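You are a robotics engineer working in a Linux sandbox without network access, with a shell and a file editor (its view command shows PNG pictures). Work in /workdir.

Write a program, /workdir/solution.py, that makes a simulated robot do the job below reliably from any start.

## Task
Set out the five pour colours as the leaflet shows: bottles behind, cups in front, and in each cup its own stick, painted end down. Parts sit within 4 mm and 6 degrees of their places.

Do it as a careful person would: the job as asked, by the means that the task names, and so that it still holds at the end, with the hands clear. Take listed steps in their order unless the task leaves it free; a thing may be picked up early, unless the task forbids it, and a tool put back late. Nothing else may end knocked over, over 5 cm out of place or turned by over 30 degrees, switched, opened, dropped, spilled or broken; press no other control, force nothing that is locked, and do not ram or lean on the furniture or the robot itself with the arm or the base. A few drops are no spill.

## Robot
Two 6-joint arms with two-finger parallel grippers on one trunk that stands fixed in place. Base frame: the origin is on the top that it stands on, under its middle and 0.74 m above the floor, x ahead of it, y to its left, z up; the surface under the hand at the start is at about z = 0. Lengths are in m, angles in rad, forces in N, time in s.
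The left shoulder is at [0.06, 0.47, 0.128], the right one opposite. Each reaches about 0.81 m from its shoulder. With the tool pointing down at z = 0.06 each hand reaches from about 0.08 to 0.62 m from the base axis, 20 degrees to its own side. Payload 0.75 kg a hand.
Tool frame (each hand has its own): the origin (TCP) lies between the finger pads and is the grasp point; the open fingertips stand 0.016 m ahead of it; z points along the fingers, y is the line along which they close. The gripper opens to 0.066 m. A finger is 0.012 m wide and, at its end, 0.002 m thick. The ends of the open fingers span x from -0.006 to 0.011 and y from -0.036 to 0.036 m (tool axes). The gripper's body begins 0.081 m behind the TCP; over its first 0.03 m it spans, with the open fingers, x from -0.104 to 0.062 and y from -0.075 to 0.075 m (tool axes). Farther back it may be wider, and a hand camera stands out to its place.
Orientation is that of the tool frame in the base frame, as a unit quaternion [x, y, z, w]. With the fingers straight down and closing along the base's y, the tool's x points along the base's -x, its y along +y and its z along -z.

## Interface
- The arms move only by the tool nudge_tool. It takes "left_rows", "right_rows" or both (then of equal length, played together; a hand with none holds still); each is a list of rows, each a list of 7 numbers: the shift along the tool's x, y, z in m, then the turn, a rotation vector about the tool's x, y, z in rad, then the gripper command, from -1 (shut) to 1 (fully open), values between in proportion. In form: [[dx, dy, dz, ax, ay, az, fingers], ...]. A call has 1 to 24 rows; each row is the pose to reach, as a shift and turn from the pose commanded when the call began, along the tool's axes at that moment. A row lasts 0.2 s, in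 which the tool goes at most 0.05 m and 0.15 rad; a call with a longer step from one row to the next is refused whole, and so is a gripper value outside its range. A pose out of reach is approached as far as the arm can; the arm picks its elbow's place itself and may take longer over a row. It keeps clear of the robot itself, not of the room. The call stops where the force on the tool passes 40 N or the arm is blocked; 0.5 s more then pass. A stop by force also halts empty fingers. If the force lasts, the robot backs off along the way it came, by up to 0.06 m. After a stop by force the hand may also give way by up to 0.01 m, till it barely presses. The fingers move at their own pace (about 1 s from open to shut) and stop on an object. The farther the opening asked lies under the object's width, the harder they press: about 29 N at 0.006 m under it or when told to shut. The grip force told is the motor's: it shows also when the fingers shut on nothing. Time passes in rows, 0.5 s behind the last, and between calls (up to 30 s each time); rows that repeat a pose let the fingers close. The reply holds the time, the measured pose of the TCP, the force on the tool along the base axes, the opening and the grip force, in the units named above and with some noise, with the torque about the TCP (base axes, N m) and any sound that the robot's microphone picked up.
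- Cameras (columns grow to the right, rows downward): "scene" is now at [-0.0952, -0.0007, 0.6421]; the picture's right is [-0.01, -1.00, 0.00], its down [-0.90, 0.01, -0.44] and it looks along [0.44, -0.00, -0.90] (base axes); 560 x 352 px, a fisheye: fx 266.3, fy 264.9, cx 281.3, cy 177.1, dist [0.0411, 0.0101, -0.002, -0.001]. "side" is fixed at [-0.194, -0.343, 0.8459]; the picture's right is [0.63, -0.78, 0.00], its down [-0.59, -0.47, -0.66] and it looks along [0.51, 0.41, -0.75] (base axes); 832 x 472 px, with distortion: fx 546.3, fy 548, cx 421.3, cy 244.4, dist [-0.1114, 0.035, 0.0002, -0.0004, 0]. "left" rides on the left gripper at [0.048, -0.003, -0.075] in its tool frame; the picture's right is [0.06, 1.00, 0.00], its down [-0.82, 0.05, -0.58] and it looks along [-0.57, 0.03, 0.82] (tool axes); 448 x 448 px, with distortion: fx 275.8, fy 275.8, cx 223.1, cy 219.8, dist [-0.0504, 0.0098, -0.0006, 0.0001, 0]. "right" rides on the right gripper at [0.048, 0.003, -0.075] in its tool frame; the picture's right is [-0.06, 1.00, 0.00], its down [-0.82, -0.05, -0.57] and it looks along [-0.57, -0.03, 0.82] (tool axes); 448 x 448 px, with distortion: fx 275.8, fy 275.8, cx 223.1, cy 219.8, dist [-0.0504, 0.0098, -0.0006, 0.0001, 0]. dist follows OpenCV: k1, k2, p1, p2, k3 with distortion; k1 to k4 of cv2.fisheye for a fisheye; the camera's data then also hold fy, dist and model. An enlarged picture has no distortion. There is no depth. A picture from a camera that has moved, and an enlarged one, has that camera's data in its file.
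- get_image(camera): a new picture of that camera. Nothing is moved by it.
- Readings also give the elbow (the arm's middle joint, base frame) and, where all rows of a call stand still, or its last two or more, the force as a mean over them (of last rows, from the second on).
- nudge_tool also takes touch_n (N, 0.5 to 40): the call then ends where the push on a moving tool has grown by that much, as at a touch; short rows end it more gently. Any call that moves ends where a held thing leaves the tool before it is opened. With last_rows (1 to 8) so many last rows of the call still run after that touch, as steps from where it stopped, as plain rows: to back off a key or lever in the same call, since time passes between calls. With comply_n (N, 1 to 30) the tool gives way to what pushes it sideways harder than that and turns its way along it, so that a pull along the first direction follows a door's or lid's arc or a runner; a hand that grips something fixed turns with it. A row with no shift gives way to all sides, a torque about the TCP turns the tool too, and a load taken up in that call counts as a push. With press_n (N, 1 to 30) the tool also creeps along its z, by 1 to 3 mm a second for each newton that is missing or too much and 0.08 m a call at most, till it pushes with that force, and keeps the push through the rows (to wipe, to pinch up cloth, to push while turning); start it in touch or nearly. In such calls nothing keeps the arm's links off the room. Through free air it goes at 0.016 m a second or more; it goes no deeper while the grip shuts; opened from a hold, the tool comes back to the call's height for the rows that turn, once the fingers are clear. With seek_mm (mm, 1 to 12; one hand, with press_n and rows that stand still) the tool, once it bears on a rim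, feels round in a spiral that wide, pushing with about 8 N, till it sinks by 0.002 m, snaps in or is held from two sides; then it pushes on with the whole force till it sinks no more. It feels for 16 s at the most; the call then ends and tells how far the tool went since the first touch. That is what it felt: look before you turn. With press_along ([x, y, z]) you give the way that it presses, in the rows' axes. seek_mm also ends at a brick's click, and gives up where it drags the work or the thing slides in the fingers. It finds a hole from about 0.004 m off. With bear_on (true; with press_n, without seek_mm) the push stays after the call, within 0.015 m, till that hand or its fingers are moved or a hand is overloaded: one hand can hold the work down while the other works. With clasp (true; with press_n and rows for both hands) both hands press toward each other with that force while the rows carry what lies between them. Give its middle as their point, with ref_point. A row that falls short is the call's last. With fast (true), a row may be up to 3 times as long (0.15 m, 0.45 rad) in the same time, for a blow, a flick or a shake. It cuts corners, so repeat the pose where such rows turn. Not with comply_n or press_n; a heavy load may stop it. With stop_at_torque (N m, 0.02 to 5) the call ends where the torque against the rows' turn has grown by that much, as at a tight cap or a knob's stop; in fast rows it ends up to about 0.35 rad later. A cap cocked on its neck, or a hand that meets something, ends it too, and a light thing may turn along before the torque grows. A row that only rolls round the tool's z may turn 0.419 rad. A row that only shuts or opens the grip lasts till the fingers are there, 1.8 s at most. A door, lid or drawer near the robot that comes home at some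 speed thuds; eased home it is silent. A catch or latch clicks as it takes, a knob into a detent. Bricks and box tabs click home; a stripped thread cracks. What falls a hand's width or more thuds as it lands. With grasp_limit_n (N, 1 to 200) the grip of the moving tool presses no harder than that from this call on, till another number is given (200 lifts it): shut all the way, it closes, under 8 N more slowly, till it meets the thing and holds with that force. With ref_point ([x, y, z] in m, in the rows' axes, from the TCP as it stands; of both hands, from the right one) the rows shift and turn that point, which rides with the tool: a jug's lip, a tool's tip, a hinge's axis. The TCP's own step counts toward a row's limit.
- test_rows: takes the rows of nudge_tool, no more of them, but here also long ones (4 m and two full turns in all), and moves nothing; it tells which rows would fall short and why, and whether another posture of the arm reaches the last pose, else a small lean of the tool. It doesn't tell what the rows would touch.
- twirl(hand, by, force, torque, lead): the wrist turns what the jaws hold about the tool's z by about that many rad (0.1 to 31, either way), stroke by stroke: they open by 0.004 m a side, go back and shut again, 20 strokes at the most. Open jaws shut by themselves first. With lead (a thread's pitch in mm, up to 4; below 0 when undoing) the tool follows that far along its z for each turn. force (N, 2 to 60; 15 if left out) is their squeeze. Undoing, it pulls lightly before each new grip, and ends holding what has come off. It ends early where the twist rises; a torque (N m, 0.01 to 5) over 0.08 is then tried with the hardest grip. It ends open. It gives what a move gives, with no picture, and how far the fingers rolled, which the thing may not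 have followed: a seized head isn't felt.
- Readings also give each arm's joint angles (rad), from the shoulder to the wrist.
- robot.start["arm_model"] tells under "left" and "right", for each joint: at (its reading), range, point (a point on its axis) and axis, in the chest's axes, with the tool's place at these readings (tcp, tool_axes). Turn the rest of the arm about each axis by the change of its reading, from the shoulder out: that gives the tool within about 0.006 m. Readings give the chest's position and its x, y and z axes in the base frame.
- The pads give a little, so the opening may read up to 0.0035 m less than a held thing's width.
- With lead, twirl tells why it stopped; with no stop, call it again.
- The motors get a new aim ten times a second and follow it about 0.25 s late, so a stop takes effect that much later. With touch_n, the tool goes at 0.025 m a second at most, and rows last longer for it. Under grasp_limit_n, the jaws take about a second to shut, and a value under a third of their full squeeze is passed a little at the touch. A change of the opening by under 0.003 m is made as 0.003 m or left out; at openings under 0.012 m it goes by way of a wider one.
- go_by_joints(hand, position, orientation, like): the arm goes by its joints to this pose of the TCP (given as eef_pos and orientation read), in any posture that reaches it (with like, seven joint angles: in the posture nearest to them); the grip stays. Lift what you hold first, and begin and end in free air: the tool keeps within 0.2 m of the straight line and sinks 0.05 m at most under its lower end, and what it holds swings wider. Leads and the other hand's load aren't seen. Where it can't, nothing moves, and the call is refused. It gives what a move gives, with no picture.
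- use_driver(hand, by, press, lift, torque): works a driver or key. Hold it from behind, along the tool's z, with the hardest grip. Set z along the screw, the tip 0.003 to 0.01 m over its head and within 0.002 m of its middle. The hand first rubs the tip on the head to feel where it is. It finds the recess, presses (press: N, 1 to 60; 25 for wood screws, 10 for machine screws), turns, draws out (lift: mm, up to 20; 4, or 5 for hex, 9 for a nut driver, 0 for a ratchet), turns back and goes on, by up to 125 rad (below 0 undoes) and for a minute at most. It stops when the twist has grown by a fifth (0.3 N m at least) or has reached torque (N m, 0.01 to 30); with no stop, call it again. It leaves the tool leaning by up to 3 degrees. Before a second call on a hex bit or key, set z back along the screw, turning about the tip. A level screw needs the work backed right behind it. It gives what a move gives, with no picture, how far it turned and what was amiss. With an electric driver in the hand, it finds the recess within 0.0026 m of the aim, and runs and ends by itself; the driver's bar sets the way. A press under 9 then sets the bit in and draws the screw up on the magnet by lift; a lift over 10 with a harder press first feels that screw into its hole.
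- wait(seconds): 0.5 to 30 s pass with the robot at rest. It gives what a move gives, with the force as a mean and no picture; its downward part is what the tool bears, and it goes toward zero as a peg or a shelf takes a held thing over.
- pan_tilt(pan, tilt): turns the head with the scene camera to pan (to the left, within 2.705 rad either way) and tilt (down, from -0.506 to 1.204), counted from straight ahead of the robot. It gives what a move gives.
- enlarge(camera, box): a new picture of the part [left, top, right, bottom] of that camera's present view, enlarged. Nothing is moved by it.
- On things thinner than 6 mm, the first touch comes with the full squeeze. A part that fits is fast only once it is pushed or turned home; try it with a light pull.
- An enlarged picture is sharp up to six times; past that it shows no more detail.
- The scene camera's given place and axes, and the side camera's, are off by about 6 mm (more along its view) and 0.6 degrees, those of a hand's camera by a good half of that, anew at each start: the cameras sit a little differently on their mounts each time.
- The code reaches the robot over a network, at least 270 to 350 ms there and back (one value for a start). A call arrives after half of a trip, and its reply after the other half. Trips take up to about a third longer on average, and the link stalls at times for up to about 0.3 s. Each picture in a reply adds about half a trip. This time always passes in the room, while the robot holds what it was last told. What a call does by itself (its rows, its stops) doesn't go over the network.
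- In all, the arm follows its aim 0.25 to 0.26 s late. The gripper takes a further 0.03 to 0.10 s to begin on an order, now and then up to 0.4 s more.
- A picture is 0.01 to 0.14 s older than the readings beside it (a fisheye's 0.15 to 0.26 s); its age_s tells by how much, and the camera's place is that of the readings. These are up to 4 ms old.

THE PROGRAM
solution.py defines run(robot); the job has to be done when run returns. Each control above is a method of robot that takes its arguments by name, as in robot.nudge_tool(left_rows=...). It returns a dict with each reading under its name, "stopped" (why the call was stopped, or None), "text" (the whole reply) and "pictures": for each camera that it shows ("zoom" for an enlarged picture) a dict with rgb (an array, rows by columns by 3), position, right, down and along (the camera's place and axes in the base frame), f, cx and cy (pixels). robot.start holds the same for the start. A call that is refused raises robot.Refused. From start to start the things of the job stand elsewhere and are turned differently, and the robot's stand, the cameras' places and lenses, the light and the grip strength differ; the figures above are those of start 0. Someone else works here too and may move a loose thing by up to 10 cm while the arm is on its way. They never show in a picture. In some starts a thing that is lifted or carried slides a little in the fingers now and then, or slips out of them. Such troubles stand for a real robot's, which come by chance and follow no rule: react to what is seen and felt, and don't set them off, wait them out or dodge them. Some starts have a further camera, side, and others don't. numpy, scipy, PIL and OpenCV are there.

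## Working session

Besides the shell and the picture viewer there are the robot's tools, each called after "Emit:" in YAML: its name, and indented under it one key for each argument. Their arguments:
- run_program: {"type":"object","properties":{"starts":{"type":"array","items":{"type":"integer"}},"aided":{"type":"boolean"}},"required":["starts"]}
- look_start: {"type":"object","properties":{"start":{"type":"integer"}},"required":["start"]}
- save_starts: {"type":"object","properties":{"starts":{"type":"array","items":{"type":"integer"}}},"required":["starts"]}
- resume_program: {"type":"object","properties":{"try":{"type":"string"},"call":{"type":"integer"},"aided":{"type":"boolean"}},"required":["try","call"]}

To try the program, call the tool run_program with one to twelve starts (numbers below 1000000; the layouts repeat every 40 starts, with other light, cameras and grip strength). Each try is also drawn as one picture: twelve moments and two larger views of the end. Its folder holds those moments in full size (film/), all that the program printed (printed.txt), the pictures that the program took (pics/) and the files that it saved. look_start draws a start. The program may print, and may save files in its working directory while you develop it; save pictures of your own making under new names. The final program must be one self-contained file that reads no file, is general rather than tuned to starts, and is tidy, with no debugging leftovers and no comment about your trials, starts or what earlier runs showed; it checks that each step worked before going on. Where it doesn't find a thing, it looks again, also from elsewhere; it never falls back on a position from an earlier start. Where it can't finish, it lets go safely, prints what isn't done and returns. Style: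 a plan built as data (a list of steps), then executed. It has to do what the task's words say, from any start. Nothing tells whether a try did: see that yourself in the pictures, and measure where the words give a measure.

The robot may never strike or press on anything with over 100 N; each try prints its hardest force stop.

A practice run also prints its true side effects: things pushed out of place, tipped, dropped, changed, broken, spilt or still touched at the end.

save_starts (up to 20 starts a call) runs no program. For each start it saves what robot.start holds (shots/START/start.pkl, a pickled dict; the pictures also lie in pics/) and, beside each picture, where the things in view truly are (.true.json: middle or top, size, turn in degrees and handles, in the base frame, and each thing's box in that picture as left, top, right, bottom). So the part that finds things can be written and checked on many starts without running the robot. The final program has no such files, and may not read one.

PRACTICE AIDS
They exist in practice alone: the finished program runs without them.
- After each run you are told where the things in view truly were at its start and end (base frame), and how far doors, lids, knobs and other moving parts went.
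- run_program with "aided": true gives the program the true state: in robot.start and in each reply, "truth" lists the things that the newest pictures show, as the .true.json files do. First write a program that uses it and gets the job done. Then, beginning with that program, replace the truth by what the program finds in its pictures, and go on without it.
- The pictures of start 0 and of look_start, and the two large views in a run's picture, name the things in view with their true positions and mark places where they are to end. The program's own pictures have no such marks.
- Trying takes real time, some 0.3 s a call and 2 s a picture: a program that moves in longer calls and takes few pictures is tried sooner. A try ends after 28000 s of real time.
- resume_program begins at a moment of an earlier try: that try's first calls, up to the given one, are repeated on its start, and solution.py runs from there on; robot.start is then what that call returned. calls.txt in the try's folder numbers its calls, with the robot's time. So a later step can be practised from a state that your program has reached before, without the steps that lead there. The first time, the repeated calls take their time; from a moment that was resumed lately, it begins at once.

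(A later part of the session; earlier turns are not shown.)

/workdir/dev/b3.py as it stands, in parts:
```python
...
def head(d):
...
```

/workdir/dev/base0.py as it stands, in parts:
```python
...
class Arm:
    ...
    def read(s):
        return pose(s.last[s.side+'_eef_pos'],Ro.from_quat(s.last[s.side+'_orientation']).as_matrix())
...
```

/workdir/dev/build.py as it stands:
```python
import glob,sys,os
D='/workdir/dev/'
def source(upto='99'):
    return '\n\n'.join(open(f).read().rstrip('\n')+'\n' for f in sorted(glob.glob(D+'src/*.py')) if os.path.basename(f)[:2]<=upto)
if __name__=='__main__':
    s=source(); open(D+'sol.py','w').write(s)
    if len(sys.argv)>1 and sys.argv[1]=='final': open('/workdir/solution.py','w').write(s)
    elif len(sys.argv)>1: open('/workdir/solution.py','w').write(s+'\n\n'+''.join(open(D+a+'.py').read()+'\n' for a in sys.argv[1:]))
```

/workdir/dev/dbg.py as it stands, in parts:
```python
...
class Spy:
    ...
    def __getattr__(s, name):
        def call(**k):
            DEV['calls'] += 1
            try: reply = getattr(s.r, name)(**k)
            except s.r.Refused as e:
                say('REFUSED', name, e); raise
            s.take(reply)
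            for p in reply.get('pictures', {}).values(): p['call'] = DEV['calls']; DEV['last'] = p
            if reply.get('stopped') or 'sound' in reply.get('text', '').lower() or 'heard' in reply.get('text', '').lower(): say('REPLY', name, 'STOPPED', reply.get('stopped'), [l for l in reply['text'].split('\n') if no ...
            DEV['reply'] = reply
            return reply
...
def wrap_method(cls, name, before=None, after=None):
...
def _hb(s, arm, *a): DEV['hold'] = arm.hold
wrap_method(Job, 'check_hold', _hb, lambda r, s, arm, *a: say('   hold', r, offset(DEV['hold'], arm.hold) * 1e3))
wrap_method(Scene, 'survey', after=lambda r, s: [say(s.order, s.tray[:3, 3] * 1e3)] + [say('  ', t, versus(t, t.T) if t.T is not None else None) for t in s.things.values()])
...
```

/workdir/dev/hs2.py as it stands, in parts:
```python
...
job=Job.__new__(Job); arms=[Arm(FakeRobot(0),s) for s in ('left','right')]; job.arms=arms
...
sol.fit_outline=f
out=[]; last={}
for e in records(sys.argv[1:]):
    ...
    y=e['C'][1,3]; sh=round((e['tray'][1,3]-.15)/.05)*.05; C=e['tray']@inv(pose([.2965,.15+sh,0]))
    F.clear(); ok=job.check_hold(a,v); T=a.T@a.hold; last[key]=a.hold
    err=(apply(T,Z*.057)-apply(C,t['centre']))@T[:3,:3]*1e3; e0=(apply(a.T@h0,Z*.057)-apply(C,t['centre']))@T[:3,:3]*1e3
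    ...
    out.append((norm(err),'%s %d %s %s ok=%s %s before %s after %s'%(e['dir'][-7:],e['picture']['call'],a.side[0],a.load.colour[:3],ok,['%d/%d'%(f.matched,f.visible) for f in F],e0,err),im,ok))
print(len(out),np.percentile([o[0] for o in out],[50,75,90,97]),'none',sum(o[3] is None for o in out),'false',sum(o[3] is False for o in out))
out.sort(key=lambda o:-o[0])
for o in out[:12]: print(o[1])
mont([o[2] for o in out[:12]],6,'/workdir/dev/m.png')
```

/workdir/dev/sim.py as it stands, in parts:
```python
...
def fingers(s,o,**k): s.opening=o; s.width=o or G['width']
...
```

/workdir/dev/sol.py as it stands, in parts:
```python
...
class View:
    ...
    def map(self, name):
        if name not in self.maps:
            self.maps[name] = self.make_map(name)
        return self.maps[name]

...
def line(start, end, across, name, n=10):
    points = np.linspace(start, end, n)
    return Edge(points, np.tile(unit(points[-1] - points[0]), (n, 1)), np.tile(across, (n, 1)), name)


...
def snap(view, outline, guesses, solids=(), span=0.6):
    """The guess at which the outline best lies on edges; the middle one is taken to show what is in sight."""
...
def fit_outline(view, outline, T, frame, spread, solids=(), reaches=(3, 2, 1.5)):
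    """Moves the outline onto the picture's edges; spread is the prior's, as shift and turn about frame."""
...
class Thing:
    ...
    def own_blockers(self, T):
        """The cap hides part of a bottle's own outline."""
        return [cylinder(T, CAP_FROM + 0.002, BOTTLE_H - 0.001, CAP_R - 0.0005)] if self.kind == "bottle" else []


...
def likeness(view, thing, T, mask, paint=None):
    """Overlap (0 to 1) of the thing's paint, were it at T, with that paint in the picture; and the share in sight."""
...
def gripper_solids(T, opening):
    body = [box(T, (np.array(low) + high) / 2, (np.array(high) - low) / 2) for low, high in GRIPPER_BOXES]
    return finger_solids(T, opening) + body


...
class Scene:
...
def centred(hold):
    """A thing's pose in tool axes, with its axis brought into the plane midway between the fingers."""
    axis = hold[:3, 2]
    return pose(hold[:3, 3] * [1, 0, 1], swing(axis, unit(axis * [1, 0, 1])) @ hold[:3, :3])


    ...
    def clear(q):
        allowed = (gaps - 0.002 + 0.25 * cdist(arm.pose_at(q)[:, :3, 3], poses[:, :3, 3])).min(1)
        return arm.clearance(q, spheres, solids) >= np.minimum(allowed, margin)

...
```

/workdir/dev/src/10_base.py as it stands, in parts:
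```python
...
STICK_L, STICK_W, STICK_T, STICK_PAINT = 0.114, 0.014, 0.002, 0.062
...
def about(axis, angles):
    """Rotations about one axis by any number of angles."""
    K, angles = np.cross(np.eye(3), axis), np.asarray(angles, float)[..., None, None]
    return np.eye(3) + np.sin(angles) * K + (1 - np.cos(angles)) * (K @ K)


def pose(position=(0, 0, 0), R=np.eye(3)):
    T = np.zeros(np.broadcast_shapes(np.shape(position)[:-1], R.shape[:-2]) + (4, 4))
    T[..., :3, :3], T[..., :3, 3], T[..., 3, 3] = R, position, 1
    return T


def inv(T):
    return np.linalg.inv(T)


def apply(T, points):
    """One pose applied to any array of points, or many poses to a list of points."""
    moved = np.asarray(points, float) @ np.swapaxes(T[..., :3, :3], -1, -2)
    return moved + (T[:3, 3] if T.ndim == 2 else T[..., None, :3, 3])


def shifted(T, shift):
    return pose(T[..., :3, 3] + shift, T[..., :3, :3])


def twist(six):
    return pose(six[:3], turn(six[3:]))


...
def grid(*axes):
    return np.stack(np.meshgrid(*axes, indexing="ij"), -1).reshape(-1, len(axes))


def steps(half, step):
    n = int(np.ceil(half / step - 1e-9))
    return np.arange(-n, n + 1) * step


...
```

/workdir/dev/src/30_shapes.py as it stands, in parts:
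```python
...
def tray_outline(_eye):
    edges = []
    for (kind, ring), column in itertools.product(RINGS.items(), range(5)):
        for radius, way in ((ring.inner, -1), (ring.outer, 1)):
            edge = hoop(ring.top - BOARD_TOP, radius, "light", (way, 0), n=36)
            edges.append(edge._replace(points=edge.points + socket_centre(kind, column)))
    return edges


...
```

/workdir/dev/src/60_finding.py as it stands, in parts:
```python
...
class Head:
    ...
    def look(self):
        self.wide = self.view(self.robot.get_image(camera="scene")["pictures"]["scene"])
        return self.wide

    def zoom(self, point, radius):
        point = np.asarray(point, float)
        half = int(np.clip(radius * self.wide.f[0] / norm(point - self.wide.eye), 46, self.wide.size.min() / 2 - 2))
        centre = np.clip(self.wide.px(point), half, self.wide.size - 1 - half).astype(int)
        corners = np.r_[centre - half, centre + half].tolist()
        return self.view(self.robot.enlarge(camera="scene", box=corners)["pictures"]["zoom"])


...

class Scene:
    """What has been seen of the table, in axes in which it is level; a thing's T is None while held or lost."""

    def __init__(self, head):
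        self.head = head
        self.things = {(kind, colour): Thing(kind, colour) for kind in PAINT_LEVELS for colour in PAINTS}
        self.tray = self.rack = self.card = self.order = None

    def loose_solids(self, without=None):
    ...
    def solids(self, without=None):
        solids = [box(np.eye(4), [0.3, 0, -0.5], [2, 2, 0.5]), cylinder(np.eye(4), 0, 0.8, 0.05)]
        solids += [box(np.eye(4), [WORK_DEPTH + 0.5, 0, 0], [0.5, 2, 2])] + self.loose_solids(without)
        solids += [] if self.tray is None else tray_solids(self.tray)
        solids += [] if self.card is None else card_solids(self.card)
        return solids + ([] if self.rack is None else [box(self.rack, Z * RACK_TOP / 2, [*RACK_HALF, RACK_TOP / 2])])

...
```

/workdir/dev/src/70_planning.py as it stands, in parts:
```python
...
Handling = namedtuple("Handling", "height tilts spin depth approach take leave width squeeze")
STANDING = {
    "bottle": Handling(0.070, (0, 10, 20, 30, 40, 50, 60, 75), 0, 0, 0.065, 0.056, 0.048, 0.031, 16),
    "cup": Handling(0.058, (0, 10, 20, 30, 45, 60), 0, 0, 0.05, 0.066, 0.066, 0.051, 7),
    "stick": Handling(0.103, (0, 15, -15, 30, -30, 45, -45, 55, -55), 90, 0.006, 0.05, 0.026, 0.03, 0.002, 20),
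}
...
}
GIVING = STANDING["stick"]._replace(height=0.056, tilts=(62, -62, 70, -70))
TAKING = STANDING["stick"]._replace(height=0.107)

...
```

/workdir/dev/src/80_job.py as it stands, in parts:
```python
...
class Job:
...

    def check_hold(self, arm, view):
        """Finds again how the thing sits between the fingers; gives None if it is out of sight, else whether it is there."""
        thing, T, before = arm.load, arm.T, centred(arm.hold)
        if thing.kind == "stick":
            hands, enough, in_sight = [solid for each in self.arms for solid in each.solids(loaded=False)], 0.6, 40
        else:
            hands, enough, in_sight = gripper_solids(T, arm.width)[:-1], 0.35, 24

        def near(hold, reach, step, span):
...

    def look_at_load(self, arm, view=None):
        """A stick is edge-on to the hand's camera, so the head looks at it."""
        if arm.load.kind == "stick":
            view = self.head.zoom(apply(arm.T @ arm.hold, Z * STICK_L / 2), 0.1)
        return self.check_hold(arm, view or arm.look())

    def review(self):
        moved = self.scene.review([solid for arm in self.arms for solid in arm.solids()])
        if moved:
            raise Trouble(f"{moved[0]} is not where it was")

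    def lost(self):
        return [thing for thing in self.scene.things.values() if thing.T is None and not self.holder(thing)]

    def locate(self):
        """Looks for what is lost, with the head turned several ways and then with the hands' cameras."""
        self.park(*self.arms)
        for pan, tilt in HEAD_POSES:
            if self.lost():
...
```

View /workdir/dev/m.png

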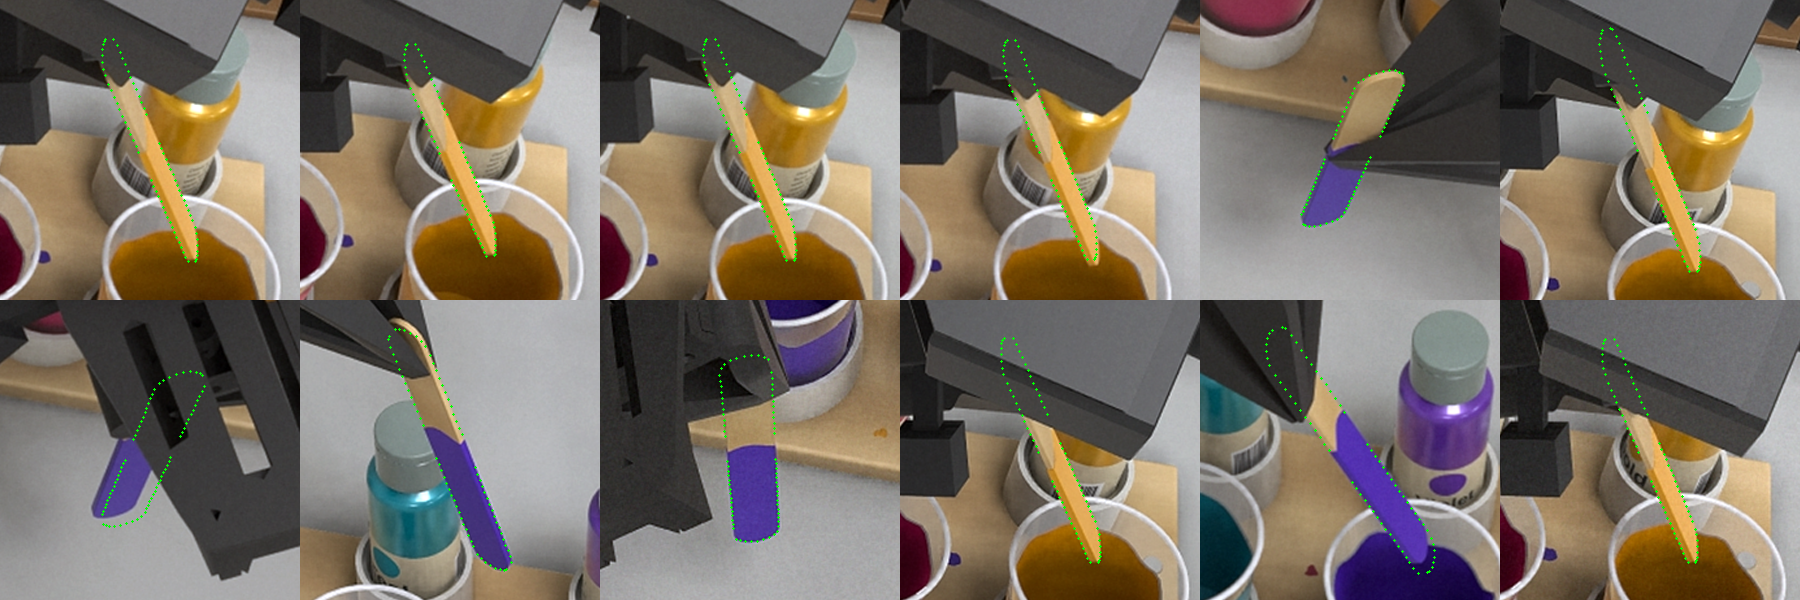

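```bash
cd /workdir/dev; python3 - <<'E'
s=open('src/80_job.py').read()
a=s.index('    def check_hold'); b=s.index('    def review')
s=s[:a]+'''    def look_at_load(self, arm, view=None):
        """Finds again how the thing sits between the fingers; gives None if it is out of sight, else whether it is there."""
        thing, T = arm.load, arm.T
        if thing.kind == "stick":
            # A stick is edge-on to the hand's camera, so the head looks at it.
            view = self.head.zoom(apply(T @ arm.hold, Z * STICK_L / 2), 0.1)
            hands = [solid for each in self.arms for solid in each.solids(loaded=False)]
            fit, least, enough = stick_in_hand(view, thing, T, centred(arm.hold), hands), 36, 0.6
        else:
            hands = gripper_solids(T, arm.width)[:-1]
            fit, least, enough = vessel_in_hand(view or arm.look(), thing, T, centred(arm.hold), hands), 24, 0.35
        if fit.visible < least:
            return None
        if fit.share > enough:
            arm.hold = inv(T) @ fit.T
        return fit.share > enough

'''+s[b:]
open('src/80_job.py','w').write(s)
s=open('src/60_finding.py').read()
a=s.index('class Scene:')
s=s[:a]+'''def slides(tool, T, reach, step):
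    """The poses to which a thing may have slid and swung from T between the fingers."""
    x, z, pitch = grid(steps(0.75 * reach, step), steps(reach, step), steps(20 * reach, 20 * step)).T
    return tool @ pose(np.c_[x, 0 * x, z], about(Y, pitch)) @ inv(tool) @ T


def vessel_in_hand(view, thing, tool, hold, hands):
    """The best fit of a held bottle or cup in the hand's picture: as it was, slid a little, or slid far."""
    def near(T, reach, step, span):
        return snap(view, thing.outline, slides(tool, T, reach, step), hands + thing.own_blockers(T), span)

    def refit(T, reaches=(3, 2, 1.5)):
        spread = [0.004, 0.0006, 0.004, 0.006, 0.08, 0.006]
        return fit_outline(view, thing.outline, T, tool, spread, hands + thing.own_blockers(T), reaches)

    drop, pitch = grid(np.arange(0, 0.055, 0.004), steps(0.8, 0.1)).T
    far, mask = tool @ pose(R=about(Y, pitch)) @ hold @ pose(-np.outer(drop, Z)), 1 - view.map("robot")
    rough = refit(max(far, key=lambda T: likeness(view, thing, T, mask)[0]), (12, 8, 5))
    fit = refit(near(tool @ hold, 0.002, 0.0005, 1))
    for rival in refit(near(near(tool @ hold, 0.012, 0.0012, 2), 0.002, 0.0005, 1)), refit(rough.T, (5, 3, 2, 1.5)):
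        fit = rival if rival.share > fit.share + 0.05 and rival.matched > fit.matched else fit
    return fit


def stick_in_hand(view, stick, tool, hold, hands):
    """The best fit of a held stick in the head's picture, which may be some millimetres off the arm's reckoning."""
    def refit(T):
        shifts = grid(steps(0.0035, 0.0005), steps(0.0035, 0.0005), [0]) @ view.T[:3, :3].T
        T = snap(view, stick.outline, shifted(T, shifts), hands, 1)
        return fit_outline(view, stick.outline, T, tool, [0.002, 0.002, 0.002, 0.015, 0.04, 0.015], hands)

    fit = refit(tool @ hold)
    rival = refit(snap(view, stick.outline, slides(tool, tool @ hold, 0.016, 0.0013), hands, 2))
    return rival if rival.share > fit.share + 0.12 and rival.matched > fit.matched else fit


'''+s[a:]
open('src/60_finding.py','w').write(s)
s=open('hs2.py').read()
s=s.replace("F.clear(); ok=job.check_hold(a,v); T=a.T@a.hold; last[key]=a.hold","job.head=type('H',(),dict(zoom=lambda *x:v))()\n    if 'P' in os.environ: a.hold=twist(rng.uniform(-1,1,6)*[.002,0,.002,0,.1,0])@h0@pose(Z*rng.uniform(.004,.014))\n    F.clear(); ok=job.look_at_load(a); T=a.T@a.hold\n    if 'P' not in os.environ: last[key]=a.hold")
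s=s.replace("out=[]; last={}","import os; rng=np.random.default_rng(0); out=[]; last={}").replace("print(len(out),","out=[o for o in out if o[3] is not None or 'P' not in os.environ]; print(len(out),").replace('out[:12]: print','out[:7]: print')
open('hs2.py','w').write(s)
E
python3 build.py; (python3 hs2.py 017 > s1.txt & P=1 python3 hs2.py 017 > s2.txt; wait); cat s1.txt s2.txt
```

```text
207 [1.5 2.5 3.4 5. ] none 32 false 0
start19 411 l vio ok=None ['32/32', '33/33'] before [-0.8 -4.1 -6.4] after [-0.8 -4.1 -6.4]
start11 361 l vio ok=True ['37/60', '59/63'] before [ 2.3  2.5 -2.4] after [ 2.4  2.7 -5.3]
start21 415 l gol ok=None ['22/24', '22/24'] before [ 3.9 -1.8 -4.4] after [ 3.9 -1.8 -4.4]
start21 412 l gol ok=None ['28/31', '26/31'] before [ 3.8 -1.  -4.3] after [ 3.8 -1.  -4.3]
start21 407 l gol ok=True ['52/53', '54/55'] before [-0.2  0.9 -1.1] after [ 4.1 -1.  -3.9]
start19 486 r gol ok=True ['50/51', '51/56'] before [-1.3  3.2 -2.5] after [-0.9  3.7 -4.1]
start15 439 l gol ok=None ['23/29', '24/29'] before [ 2.9  0.6 -4.1] after [ 2.9  0.6 -4.1]
175 [ 2.2  4.6  7.6 12.6] none 0 false 0
start14 432 r gol ok=True ['45/45', '46/47'] before [ 0.8 -2.8  8.2] after [ 2.9 -6.1 17.2]
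start19 480 r gol ok=True ['32/46', '53/57'] before [-2.4  8.1 -8.3] after [ -2.6   7.3 -15.3]
start12 441 r gol ok=True ['44/46', '46/51'] before [-0.1  0.   1.9] after [ 2.  -5.2 14.2]
start19 483 r gol ok=True ['44/54', '52/56'] before [ -2.6   7.6 -18.2] after [ -2.9   8.3 -12.3]
start15 414 l cop ok=True ['40/48', '53/57'] before [ 0.2 -0.7  2.3] after [-0.2 -0.6 14.7]
start18 332 l tea ok=True ['38/45', '48/52'] before [-0.8  0.2  1.5] after [-1.3  0.4 12.6]
start19 486 r gol ok=True ['47/51', '53/57'] before [ -4.1  10.7 -15.4] after [-2.7  8.3 -8.4]
```

```bash
cd /workdir/dev; python3 - <<'E'
s=open('src/30_shapes.py').read()
s=s.replace('''        edges = []
        for side in (-1, 1):
            y = side * STICK_W / 2
''','''        edges = [line([0, -0.005, STICK_PAINT], [0, 0.005, STICK_PAINT], Z, "any", 6)]
        for side in (-1, 1):
            y = side * STICK_W / 2
''')
open('src/30_shapes.py','w').write(s)
s=open('src/60_finding.py').read()
s=s.replace('fit.share + 0.12','fit.share + 0.08')
open('src/60_finding.py','w').write(s)
s=open('hs2.py').read()
s=s.replace("if 'P' in os.environ: a.hold=twist(rng.uniform(-1,1,6)*[.002,0,.002,0,.1,0])@h0@pose(Z*rng.uniform(.004,.014))","if 'P' in os.environ:\n        job.look_at_load(a); last[key]=h0=a.hold; a.hold=twist(rng.uniform(-1,1,6)*[.002,0,.002,0,.1,0])@h0@pose(Z*rng.uniform(.004,.014))")
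open('hs2.py','w').write(s)
E
python3 build.py; (python3 hs2.py 017 > s1.txt & P=1 python3 hs2.py 017 > s2.txt; wait); cat s1.txt s2.txt
```

```text
207 [1.9 2.9 4.4 6.6] none 32 false 0
start19 486 r gol ok=True ['55/61', '56/62'] before [-1.3  3.2 -7.3] after [-0.9  3.6 -8.5]
start10 347 l tea ok=True ['56/61', '53/58'] before [ 2.6 -2.   4.6] after [ 4.4 -3.1  5.9]
start19 411 l vio ok=None ['33/33', '33/33'] before [-0.8 -4.1 -6.4] after [-0.8 -4.1 -6.4]
start19 483 r gol ok=True ['55/62', '56/64'] before [ 0.2  0.3 -6.9] after [-0.6  2.2 -7.3]
start22 338 l tea ok=True ['58/65', '61/65'] before [ 2.6 -1.8  4.9] after [ 4.  -2.4  5.9]
start19 480 r gol ok=True ['54/64', '59/64'] before [ 0.1  1.8 -4.8] after [-0.4  1.7 -6.5]
start21 415 l gol ok=None ['23/25', '21/24'] before [ 3.8 -1.8 -5.2] after [ 3.8 -1.8 -5.2]
177 [ 1.9  4.1  7.1 10.9] none 0 false 0
start19 480 r gol ok=True ['33/48', '33/45'] before [-0.5  1.6 -6.5] after [-3.6  9.1 10.2]
start14 429 r gol ok=True ['45/51', '47/53'] before [-0.1  0.9  1.8] after [ 1.5 -3.2 12.1]
start17 443 r gol ok=True ['47/52', '49/53'] before [0.3 0.9 1.4] after [ 1.9 -3.4 11.5]
start14 432 r gol ok=True ['47/51', '49/55'] before [0.  1.4 1.6] after [ 1.4 -2.2 11.4]
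start19 440 r cop ok=True ['47/61', '47/60'] before [-0.5 -0.5  2.8] after [-3.4 -0.2 11.2]
start19 477 r gol ok=True ['42/54', '59/64'] before [ 0.4  0.4 -5.9] after [ -0.7   3.3 -10.7]
start14 407 l cop ok=True ['61/70', '63/69'] before [ 0.9 -0.4 -0. ] after [ 5.9 -4.3  6.8]
```

```bash
cd /workdir/dev; python3 - <<'E'
s=open('src/30_shapes.py').read()
s=s.replace('''        edges = [line([0, -0.005, STICK_PAINT], [0, 0.005, STICK_PAINT], Z, "any", 6)]
''','''        edges = []
''')
open('src/30_shapes.py','w').write(s)
s=open('src/70_planning.py').read()
s=s.replace('Handling(0.070,','Handling(0.062,').replace('Handling(0.103,','Handling(0.098,').replace('_replace(height=0.107)','_replace(height=0.104)').replace('_replace(height=0.056,','_replace(height=0.054,')
open('src/70_planning.py','w').write(s)
s=open('dbg.py').read()
s=s.replace("wrap_method(Job, 'check_hold', _hb,","wrap_method(Job, 'look_at_load', _hb,")
s=s.replace("if reply.get('stopped') or 'sound'","if reply.get('stopped') or 'out of reach' in reply.get('text', '') or 'sound'")
open('dbg.py','w').write(s)
E
python3 build.py; export OMP_NUM_THREADS=1 OPENBLAS_NUM_THREADS=1; (V=1 timeout 570 python3 sim.py 9 14 2 > s1.txt & V=1 timeout 570 python3 sim.py 18 23 2 > s2.txt; wait) 2>&1; cat s1.txt s2.txt | cut -c1-260; python3 build.py dbg
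```

```text
9 -0.10 undone [] t 29 route 23 max 3.0 way 41.5 top 0.19 rb10 rb0 rb0 lb0 rb0 rb0 lb0 lc20 lc10 lc10 lc10 lc10 ls-45 rs62 rs62 rs15 ls45 ['hand:vios', 'hand:cops']
10 0.00 undone [] t 26 route 19 max 3.9 way 41.4 top 0.17 rb0 lb0 lb10 rb0 lb0 rb0 rb0 lb0 lc0 lc10 lc10 lc20 lc10 ls15 rs62 ls-45 ls-30 ls-30 ['hand:vios']
11 -0.10 undone [] t 29 route 21 max 4.5 way 43.5 top 0.19 rb10 rb0 rb0 lb0 rb0 rb0 lb0 lc20 lc0 lc20 lc10 lc10 ls-45 rs62 rs62 rs15 rs62 ['hand:vios', 'hand:cops', 'hand:bers']
12 -0.10 undone [] t 27 route 19 max 4.0 way 42.6 top 0.19 rb10 rb0 rb0 lb0 rb0 rb0 lb0 lc20 lc10 lc10 lc10 lc10 ls-45 rs62 rs62 rs15 ls45 ['hand:vios', 'hand:cops']
13 -0.05 undone [] t 38 route 31 max 5.7 way 42.0 top 0.19 rb30 rb10 rb20 lb0 rb0 rb0 lb0 lc10 lc10 lc20 lc10 lc20 ls-30 rs62 rs62 rs30 ls-45 ['hand:vios', 'hand:cops']
Counter({'stops3': 103, 'stops2': 65, 'stops4': 58, 'stops5': 21, 'stops7': 1, 'stops6': 1})
18 0.00 undone [] t 30 route 19 max 4.4 way 41.8 top 0.15 rb0 lb0 rb20 rb20 lb0 rb0 lb30 lc0 lc0 lc10 lc20 lc10 ls15 rs62 ls-45 ls-30 ls-30 ['hand:vios']
19 -0.10 undone [] t 34 route 26 max 4.7 way 43.7 top 0.17 rb10 rb0 rb0 lb0 rb0 rb0 lb0 lc20 lc10 lc10 lc10 lc20 ls-45 rs62 rs62 rs15 rs62 ['hand:vios', 'hand:cops', 'hand:bers']
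20 -0.10 undone [] t 28 route 21 max 4.5 way 42.5 top 0.19 rb10 rb0 rb0 lb0 rb0 rb0 lb0 lc20 lc10 lc20 lc20 lc10 ls-45 rs62 rs62 rs15 ls45 ['hand:vios', 'hand:cops']
21 0.00 undone [] t 25 route 19 max 4.7 way 41.1 top 0.17 rb40 lb10 rb0 lb0 rb0 rb0 lb0 lc0 lc10 lc10 lc10 lc10 ls-15 rs62 ls-45 ls-30 ls-30 ['hand:vios']
22 -0.05 undone [] t 29 route 22 max 3.4 way 40.6 top 0.18 rb20 rb10 rb0 lb0 rb0 rb0 lb0 lc10 lc10 lc10 lc10 lc10 ls-30 rs62 rs62 rs30 ls-30 ['hand:vios', 'hand:cops']
Counter({'stops3': 111, 'stops2': 59, 'stops4': 57, 'stops5': 16, 'stops7': 2, 'stops6': 1})
```

Emit:
run_program:
  starts: [10,20,19,5,13,22,23,24]
  aided: true

```text
start 10: the program ran to its end; ended at 1096 s after 497 calls; force stops 0; side effects: none; picture: runs/020_start10/film.png
truly, at the start (base frame, m): sealed copper bottle middle [0.289, -0.258, 0.052], turned -71.0 degrees; copper class cup middle [0.439, 0.45, 0.035], turned -82.0 degrees; copper tipped stick middle [0.455, -0.083, 0.063], turned -90.0 degrees; sealed teal bottle middle [0.448, -0.185, 0.052], turned -112.0 degrees; teal class cup middle [0.369, 0.543, 0.035], turned -134.0 degrees; teal tipped stick middle [0.455, 0.037, 0.063], turned -90.0 degrees; sealed violet bottle middle [0.368, -0.145, 0.052], turned -43.0 degrees; violet class cup middle [0.47, 0.297, 0.035], turned 160.0 degrees; violet tipped stick middle [0.455, -0.123, 0.063], turned -90.0 degrees; sealed berry bottle middle [0.181, -0.116, 0.052], turned -49.0 degrees; berry class cup middle [0.356, 0.444, 0.035], turned -175.0 degrees; berry tipped stick middle [0.455, 0.002, 0.063], turned -90.0 degrees; sealed gold bottle middle [0.27, -0.131, 0.052], turned -68.0 degrees; gold class cup middle [0.216, 0.538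, 0.035], turned -144.0 degrees; gold tipped stick middle [0.455, -0.043, 0.063], turned -90.0 degrees; kitchen roll middle [0.72, 0.7, 0.115], turned -70.0 degrees
truly, at the end (base frame, m): sealed copper bottle middle [0.331, 0.31, 0.064], turned -58.0 degrees; copper class cup middle [0.261, 0.308, 0.047], turned -132.0 degrees; copper tipped stick middle [0.261, 0.323, 0.067], turned 2.0 degrees; sealed teal bottle middle [0.333, 0.23, 0.064], turned -133.0 degrees; teal class cup middle [0.262, 0.229, 0.047], turned 166.0 degrees; teal tipped stick middle [0.262, 0.245, 0.068], turned 2.0 degrees; sealed violet bottle middle [0.333, 0.15, 0.064], turned -33.0 degrees; violet class cup middle [0.261, 0.148, 0.047], turned 130.0 degrees; violet tipped stick middle [0.26, 0.164, 0.068], turned -179.0 degrees; sealed berry bottle middle [0.332, 0.071, 0.064], turned -32.0 degrees; berry class cup middle [0.262, 0.069, 0.047], turned 116.0 degrees; berry tipped stick middle [0.26, 0.084, 0.068], turned 3.0 degrees; sealed gold bottle middle [0.333, -0.009, 0.064], turned -68.0 degrees; gold class cup middle [0.261, -0.01, 0.047], turned 166.0 degrees; gold tipped stick middle [0.26, 0.005, 0.068], turned 5.0 degrees
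calls 497 real 906

start 20: the program ran to its end; ended at 1058 s after 483 calls; force stops 0; side effects: none; picture: runs/020_start20/film.png
truly, at the start (base frame, m): sealed copper bottle middle [0.191, -0.326, 0.052], turned 7.0 degrees; copper class cup middle [0.413, 0.358, 0.035], turned -74.0 degrees; copper tipped stick middle [0.455, -0.183, 0.063], turned -90.0 degrees; sealed teal bottle middle [0.523, -0.184, 0.052], turned -116.0 degrees; teal class cup middle [0.376, 0.477, 0.035], turned 109.0 degrees; teal tipped stick middle [0.455, -0.063, 0.063], turned -90.0 degrees; sealed violet bottle middle [0.379, -0.237, 0.052], turned -107.0 degrees; violet class cup middle [0.481, 0.269, 0.035], turned 154.0 degrees; violet tipped stick middle [0.455, -0.223, 0.063], turned -90.0 degrees; sealed berry bottle middle [0.182, -0.154, 0.052], turned -60.0 degrees; berry class cup middle [0.305, 0.339, 0.035], turned 153.0 degrees; berry tipped stick middle [0.455, -0.098, 0.063], turned -90.0 degrees; sealed gold bottle middle [0.473, -0.324, 0.052], turned -133.0 degrees; gold class cup middle [0.198, 0.368, 0.035], turned 80.0 degrees; gold tipped stick middle [0.455, -0.143, 0.063], turned -90.0 degrees; kitchen roll middle [0.72, 0.6, 0.115], turned -70.0 degrees
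truly, at the end (base frame, m): sealed copper bottle middle [0.333, 0.209, 0.064], turned -3.0 degrees; copper class cup middle [0.261, 0.209, 0.047], turned -114.0 degrees; copper tipped stick middle [0.26, 0.224, 0.068], turned -179.0 degrees; sealed teal bottle middle [0.332, 0.13, 0.064], turned -115.0 degrees; teal class cup middle [0.261, 0.129, 0.047], turned 59.0 degrees; teal tipped stick middle [0.26, 0.144, 0.068], turned 4.0 degrees; sealed violet bottle middle [0.332, 0.05, 0.064], turned -76.0 degrees; violet class cup middle [0.262, 0.049, 0.047], turned 124.0 degrees; violet tipped stick middle [0.262, 0.064, 0.068], turned 0.0 degrees; sealed berry bottle middle [0.333, -0.029, 0.064], turned -71.0 degrees; berry class cup middle [0.261, -0.031, 0.047], turned 122.0 degrees; berry tipped stick middle [0.261, -0.017, 0.067], turned 3.0 degrees; sealed gold bottle middle [0.333, -0.11, 0.064], turned -103.0 degrees; gold class cup middle [0.261, -0.11, 0.047], turned -80.0 degrees; gold tipped stick middle [0.263, -0.095, 0.067], turned 179.0 degrees
calls 483 real 886

start 19: the program ran to its end; ended at 1081 s after 488 calls; force stops 0; side effects: none; picture: runs/020_start19/film.png
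truly, at the start (base frame, m): sealed copper bottle middle [0.265, -0.35, 0.052], turned -128.0 degrees; copper class cup middle [0.473, 0.319, 0.035], turned -88.0 degrees; copper tipped stick middle [0.455, -0.183, 0.063], turned -90.0 degrees; sealed teal bottle middle [0.545, -0.252, 0.052], turned -128.0 degrees; teal class cup middle [0.364, 0.491, 0.035], turned -39.0 degrees; teal tipped stick middle [0.455, -0.063, 0.063], turned -90.0 degrees; sealed violet bottle middle [0.399, -0.184, 0.052], turned -98.0 degrees; violet class cup middle [0.503, 0.185, 0.035], turned 147.0 degrees; violet tipped stick middle [0.455, -0.223, 0.063], turned -90.0 degrees; sealed berry bottle middle [0.151, -0.176, 0.052], turned -95.0 degrees; berry class cup middle [0.2, 0.324, 0.035], turned -93.0 degrees; berry tipped stick middle [0.455, -0.098, 0.063], turned -90.0 degrees; sealed gold bottle middle [0.383, -0.332, 0.052], turned 68.0 degrees; gold class cup middle [0.217, 0.423, 0.035], turned 62.0 degrees; gold tipped stick middle [0.455, -0.143, 0.063], turned -90.0 degrees; kitchen roll middle [0.72, 0.6, 0.115], turned -70.0 degrees
truly, at the end (base frame, m): sealed copper bottle middle [0.331, 0.211, 0.064], turned -131.0 degrees; copper class cup middle [0.261, 0.209, 0.047], turned -117.0 degrees; copper tipped stick middle [0.262, 0.224, 0.068], turned 178.0 degrees; sealed teal bottle middle [0.333, 0.129, 0.064], turned -158.0 degrees; teal class cup middle [0.261, 0.129, 0.047], turned -88.0 degrees; teal tipped stick middle [0.26, 0.144, 0.067], turned 3.0 degrees; sealed violet bottle middle [0.332, 0.051, 0.064], turned -57.0 degrees; violet class cup middle [0.261, 0.049, 0.047], turned 127.0 degrees; violet tipped stick middle [0.26, 0.063, 0.067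], turned 3.0 degrees; sealed berry bottle middle [0.333, -0.03, 0.064], turned -117.0 degrees; berry class cup middle [0.261, -0.031, 0.047], turned -88.0 degrees; berry tipped stick middle [0.259, -0.016, 0.067], turned 5.0 degrees; sealed gold bottle middle [0.332, -0.11, 0.064], turned 97.0 degrees; gold class cup middle [0.261, -0.111, 0.047], turned -178.0 degrees; gold tipped stick middle [0.26, -0.096, 0.068], turned -176.0 degrees
calls 488 real 902

start 5: the program ran to its end; ended at 968 s after 448 calls; force stops 0; side effects: none; picture: runs/020_start5/film.png
truly, at the start (base frame, m): sealed copper bottle middle [0.186, -0.197, 0.052], turned -33.0 degrees; copper class cup middle [0.422, 0.435, 0.035], turned -92.0 degrees; copper tipped stick middle [0.455, -0.083, 0.063], turned -90.0 degrees; sealed teal bottle middle [0.446, -0.244, 0.052], turned -36.0 degrees; teal class cup middle [0.399, 0.53, 0.035], turned -40.0 degrees; teal tipped stick middle [0.455, 0.037, 0.063], turned -90.0 degrees; sealed violet bottle middle [0.342, -0.101, 0.052], turned -47.0 degrees; violet class cup middle [0.442, 0.34, 0.035], turned 57.0 degrees; violet tipped stick middle [0.455, -0.123, 0.063], turned -90.0 degrees; sealed berry bottle middle [0.188, -0.135, 0.052], turned -64.0 degrees; berry class cup middle [0.255, 0.447, 0.035], turned 143.0 degrees; berry tipped stick middle [0.455, 0.002, 0.063], turned -90.0 degrees; sealed gold bottle middle [0.26, -0.198, 0.052], turned -45.0 degrees; gold class cup middle [0.307, 0.556, 0.035], turned -171.0 degrees; gold tipped stick middle [0.455, -0.043, 0.063], turned -90.0 degrees; kitchen roll middle [0.72, 0.7, 0.115], turned -70.0 degrees
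truly, at the end (base frame, m): sealed copper bottle middle [0.332, 0.311, 0.064], turned -23.0 degrees; copper class cup middle [0.261, 0.308, 0.047], turned -131.0 degrees; copper tipped stick middle [0.26, 0.323, 0.068], turned -177.0 degrees; sealed teal bottle middle [0.333, 0.229, 0.064], turned -25.0 degrees; teal class cup middle [0.261, 0.229, 0.047], turned -80.0 degrees; teal tipped stick middle [0.259, 0.244, 0.067], turned 7.0 degrees; sealed violet bottle middle [0.332, 0.149, 0.064], turned -27.0 degrees; violet class cup middle [0.261, 0.148, 0.047], turned 47.0 degrees; violet tipped stick middle [0.261, 0.163, 0.068], turned 1.0 degrees; sealed berry bottle middle [0.331, 0.069, 0.064], turned -44.0 degrees; berry class cup middle [0.26, 0.069, 0.047], turned 103.0 degrees; berry tipped stick middle [0.259, 0.084, 0.068], turned 2.0 degrees; sealed gold bottle middle [0.333, -0.009, 0.064], turned -15.0 degrees; gold class cup middle [0.261, -0.012, 0.047], turned 139.0 degrees; gold tipped stick middle [0.26, 0.004, 0.068], turned 2.0 degrees
calls 448 real 789

start 13: the program ran to its end; ended at 1057 s after 496 calls; force stops 0; side effects: none; picture: runs/020_start13/film.png
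truly, at the start (base frame, m): sealed copper bottle middle [0.164, -0.301, 0.052], turned 107.0 degrees; copper class cup middle [0.405, 0.379, 0.035], turned -103.0 degrees; copper tipped stick middle [0.455, -0.133, 0.063], turned -90.0 degrees; sealed teal bottle middle [0.574, -0.178, 0.052], turned 33.0 degrees; teal class cup middle [0.45, 0.48, 0.035], turned -174.0 degrees; teal tipped stick middle [0.455, -0.013, 0.063], turned -90.0 degrees; sealed violet bottle middle [0.397, -0.182, 0.052], turned -104.0 degrees; violet class cup middle [0.446, 0.215, 0.035], turned 45.0 degrees; violet tipped stick middle [0.455, -0.173, 0.063], turned -90.0 degrees; sealed berry bottle middle [0.213, -0.135, 0.052], turned -107.0 degrees; berry class cup middle [0.236, 0.388, 0.035], turned 132.0 degrees; berry tipped stick middle [0.455, -0.048, 0.063], turned -90.0 degrees; sealed gold bottle middle [0.419, -0.281, 0.052], turned -85.0 degrees; gold class cup middle [0.252, 0.537, 0.035], turned 173.0 degrees; gold tipped stick middle [0.455, -0.093, 0.063], turned -90.0 degrees; kitchen roll middle [0.72, 0.65, 0.115], turned -70.0 degrees
truly, at the end (base frame, m): sealed copper bottle middle [0.333, 0.259, 0.064], turned 106.0 degrees; copper class cup middle [0.261, 0.258, 0.047], turned -143.0 degrees; copper tipped stick middle [0.26, 0.273, 0.067], turned 2.0 degrees; sealed teal bottle middle [0.333, 0.18, 0.064], turned 82.0 degrees; teal class cup middle [0.26, 0.179, 0.047], turned 139.0 degrees; teal tipped stick middle [0.259, 0.194, 0.068], turned 3.0 degrees; sealed violet bottle middle [0.332, 0.1, 0.064], turned -63.0 degrees; violet class cup middle [0.261, 0.098, 0.047], turned 25.0 degrees; violet tipped stick middle [0.26, 0.113, 0.067],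 turned 2.0 degrees; sealed berry bottle middle [0.333, 0.02, 0.064], turned -107.0 degrees; berry class cup middle [0.261, 0.019, 0.047], turned 102.0 degrees; berry tipped stick middle [0.259, 0.034, 0.067], turned 7.0 degrees; sealed gold bottle middle [0.332, -0.059, 0.064], turned -65.0 degrees; gold class cup middle [0.26, -0.061, 0.047], turned 113.0 degrees; gold tipped stick middle [0.262, -0.048, 0.066], turned 178.0 degrees
teal bottle: the left arm stopped: stopped in row 10 (left hand): the held thing left the tool; the commanded pose is now the measured one
calls 496 real 878

start 22: the program ran to its end; ended at 1000 s after 484 calls; force stops 0; side effects: none; picture: runs/020_start22/film.png
truly, at the start (base frame, m): sealed copper bottle middle [0.23, -0.256, 0.052], turned -115.0 degrees; copper class cup middle [0.4, 0.389, 0.035], turned -121.0 degrees; copper tipped stick middle [0.455, -0.132, 0.063], turned -90.0 degrees; sealed teal bottle middle [0.504, -0.259, 0.052], turned -109.0 degrees; teal class cup middle [0.438, 0.479, 0.035], turned 5.0 degrees; teal tipped stick middle [0.455, -0.012, 0.063], turned -90.0 degrees; sealed violet bottle middle [0.392, -0.104, 0.052], turned 179.0 degrees; violet class cup middle [0.442, 0.26, 0.035], turned 42.0 degrees; violet tipped stick middle [0.455, -0.172, 0.063], turned -90.0 degrees; sealed berry bottle middle [0.158, -0.18, 0.052], turned -16.0 degrees; berry class cup middle [0.225, 0.378, 0.035], turned 137.0 degrees; berry tipped stick middle [0.455, -0.048, 0.063], turned -90.0 degrees; sealed gold bottle middle [0.347, -0.289, 0.052], turned -50.0 degrees; gold class cup middle [0.258, 0.482, 0.035], turned 128.0 degrees; gold tipped stick middle [0.455, -0.092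, 0.063], turned -90.0 degrees; kitchen roll middle [0.72, 0.65, 0.115], turned -70.0 degrees
truly, at the end (base frame, m): sealed copper bottle middle [0.333, 0.26, 0.064], turned -125.0 degrees; copper class cup middle [0.26, 0.259, 0.047], turned -159.0 degrees; copper tipped stick middle [0.26, 0.274, 0.067], turned 0.0 degrees; sealed teal bottle middle [0.332, 0.179, 0.064], turned -88.0 degrees; teal class cup middle [0.262, 0.18, 0.047], turned -76.0 degrees; teal tipped stick middle [0.262, 0.195, 0.067], turned 179.0 degrees; sealed violet bottle middle [0.332, 0.101, 0.064], turned -142.0 degrees; violet class cup middle [0.259, 0.098, 0.047], turned 22.0 degrees; violet tipped stick middle [0.259, 0.113, 0.068], turned -179.0 degrees; sealed berry bottle middle [0.332, 0.02, 0.064], turned -26.0 degrees; berry class cup middle [0.26, 0.018, 0.047], turned 117.0 degrees; berry tipped stick middle [0.26, 0.034, 0.068], turned -177.0 degrees; sealed gold bottle middle [0.333, -0.059, 0.064], turned -30.0 degrees; gold class cup middle [0.261, -0.06, 0.047], turned 88.0 degrees; gold tipped stick middle [0.262, -0.045, 0.068], turned 178.0 degrees
calls 484 real 832

start 23: the program ran to its end; ended at 1084 s after 492 calls; force stops 0; side effects: none; picture: runs/020_start23/film.png
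truly, at the start (base frame, m): sealed copper bottle middle [0.169, -0.247, 0.052], turned -130.0 degrees; copper class cup middle [0.521, 0.322, 0.035], turned -84.0 degrees; copper tipped stick middle [0.455, -0.182, 0.063], turned -90.0 degrees; sealed teal bottle middle [0.498, -0.29, 0.052], turned -39.0 degrees; teal class cup middle [0.516, 0.466, 0.035], turned -119.0 degrees; teal tipped stick middle [0.455, -0.062, 0.063], turned -90.0 degrees; sealed violet bottle middle [0.365, -0.204, 0.052], turned -94.0 degrees; violet class cup middle [0.435, 0.279, 0.035], turned -30.0 degrees; violet tipped stick middle [0.455, -0.222, 0.063], turned -90.0 degrees; sealed berry bottle middle [0.246, -0.228, 0.052], turned 12.0 degrees; berry class cup middle [0.259, 0.356, 0.035], turned 113.0 degrees; berry tipped stick middle [0.455, -0.098, 0.063], turned -90.0 degrees; sealed gold bottle middle [0.267, -0.31, 0.052], turned -72.0 degrees; gold class cup middle [0.367, 0.423, 0.035], turned -158.0 degrees; gold tipped stick middle [0.455, -0.142, 0.063], turned -90.0 degrees; kitchen roll middle [0.72, 0.6, 0.115], turned -70.0 degrees
truly, at the end (base frame, m): sealed copper bottle middle [0.333, 0.21, 0.064], turned -120.0 degrees; copper class cup middle [0.261, 0.209, 0.047], turned -124.0 degrees; copper tipped stick middle [0.261, 0.224, 0.067], turned -178.0 degrees; sealed teal bottle middle [0.333, 0.129, 0.064], turned -9.0 degrees; teal class cup middle [0.261, 0.129, 0.047], turned -169.0 degrees; teal tipped stick middle [0.259, 0.143, 0.067], turned 5.0 degrees; sealed violet bottle middle [0.332, 0.051, 0.064], turned -73.0 degrees; violet class cup middle [0.26, 0.048, 0.047], turned -50.0 degrees; violet tipped stick middle [0.26, 0.063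, 0.067], turned 1.0 degrees; sealed berry bottle middle [0.333, -0.029, 0.064], turned 12.0 degrees; berry class cup middle [0.261, -0.032, 0.047], turned 95.0 degrees; berry tipped stick middle [0.261, -0.017, 0.067], turned 4.0 degrees; sealed gold bottle middle [0.333, -0.109, 0.064], turned -63.0 degrees; gold class cup middle [0.261, -0.111, 0.047], turned 162.0 degrees; gold tipped stick middle [0.257, -0.096, 0.068], turned -169.0 degrees
copper bottle: the copper bottle does not go down
calls 492 real 908

start 24: the program ran to its end; ended at 1640 s after 919 calls; force stops 16, the hardest at 60 N; side effects: none; picture: runs/020_start24/film.png
truly, at the start (base frame, m): sealed copper bottle middle [0.163, -0.207, 0.052], turned 110.0 degrees; copper class cup middle [0.395, 0.351, 0.035], turned -65.0 degrees; copper tipped stick middle [0.455, -0.182, 0.063], turned -90.0 degrees; sealed teal bottle middle [0.587, -0.163, 0.052], turned 142.0 degrees; teal class cup middle [0.485, 0.346, 0.035], turned -1.0 degrees; teal tipped stick middle [0.455, -0.062, 0.063], turned -90.0 degrees; sealed violet bottle middle [0.245, -0.294, 0.052], turned -113.0 degrees; violet class cup middle [0.501, 0.214, 0.035], turned 76.0 degrees; violet tipped stick middle [0.455, -0.222, 0.063], turned -90.0 degrees; sealed berry bottle middle [0.325, -0.195, 0.052], turned -90.0 degrees; berry class cup middle [0.185, 0.328, 0.035], turned 124.0 degrees; berry tipped stick middle [0.455, -0.098, 0.063], turned -90.0 degrees; sealed gold bottle middle [0.447, -0.295, 0.052], turned -76.0 degrees; gold class cup middle [0.282, 0.382, 0.035], turned -155.0 degrees; gold tipped stick middle [0.455, -0.142, 0.063], turned -90.0 degrees; kitchen roll middle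 [0.72, 0.6, 0.115], turned -70.0 degrees
truly, at the end (base frame, m): sealed copper bottle middle [0.332, 0.211, 0.064], turned 109.0 degrees; copper class cup middle [0.261, 0.21, 0.047], turned -96.0 degrees; copper tipped stick middle [0.259, 0.225, 0.068], turned -177.0 degrees; sealed teal bottle middle [0.333, 0.13, 0.064], turned -177.0 degrees; teal class cup middle [0.261, 0.129, 0.047], turned -31.0 degrees; teal tipped stick middle [0.26, 0.144, 0.068], turned 2.0 degrees; sealed violet bottle middle [0.173, -0.287, 0.016], turned -51.0 degrees; violet class cup middle [0.261, 0.048, 0.047], turned 42.0 degrees; violet tipped stick middle [0.261, 0.062, 0.067], turned 1.0 degrees; sealed berry bottle middle [0.333, -0.03, 0.064], turned -79.0 degrees; berry class cup middle [0.262, -0.031, 0.047], turned 124.0 degrees; berry tipped stick middle [0.194, -0.125, 0.001], turned 32.0 degrees; sealed gold bottle middle [0.333, -0.109, 0.064], turned -65.0 degrees; gold class cup middle [0.261, -0.111, 0.047], turned 177.0 degrees; gold tipped stick middle [0.261, -0.099, 0.065], turned -178.0 degrees
assed its limit at 59 N (the readings are from after the stop); the commanded pose is now the measured one
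violet bottle: the right arm stopped: stopped in row 3 (right hand): the force on the tool passed its limit at 48 N (the readings are from after the stop); the commanded pose is now the measured one
violet bottle: the right arm stopped: stopped in row 12 (right hand): the force on the tool passed its limit at 40 N (the readings are from after the stop); the commanded pose is now the measured one
violet bottle: the right arm stopped: stopped in row 12 (right hand): the force on the tool passed its limit at 48 N (the readings are from after the stop); the commanded pose is now the measured one
violet bottle: the right arm stopped: stopped in row 12 (right hand): the force on the tool passed its limit at 47 N (the readings are from after the stop); the commanded pose is now the measured one
berry stick: no hand can get at the berry stick
berry stick: no hand can get at the berry stick
berry stick: no hand can get at the berry stick
berry stick: no hand can get at the berry stick
berry stick: no hand can get at the berry stick
violet bottle: the right arm stopped: stopped in row 1 (right hand): the force on the tool passed its limit at 52 N (the readings are from after the stop); the commanded pose is now the measured one
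violet bottle: the right arm stopped: stopped in row 3 (right hand): the force on the tool passed its limit at 48 N (the readings are from after the stop); the commanded pose is now the measured one
violet bottle: the right arm stopped: stopped in row 12 (right hand): the force on the tool passed its limit at 41 N (the readings are from after the stop); the commanded pose is now the measured one
violet bottle: the right arm stopped: stopped in row 13 (right hand): the force on the tool passed its limit at 48 N (the readings are from after the stop); the commanded pose is now the measured one
violet bottle: the right arm stopped: stopped in row 12 (right hand): the force on the tool passed its limit at 49 N (the readings are from after the stop); the commanded pose is now the measured one
berry stick: no hand can get at the berry stick
berry stick: no hand can get at the berry stick
berry stick: no hand can get at the berry stick
berry stick: no hand can get at the berry stick
berry stick: no hand can get at the berry stick
Not done: the violet bottle is not in its place.
Not done: the berry stick is not in its place.
calls 919 real 1255
```

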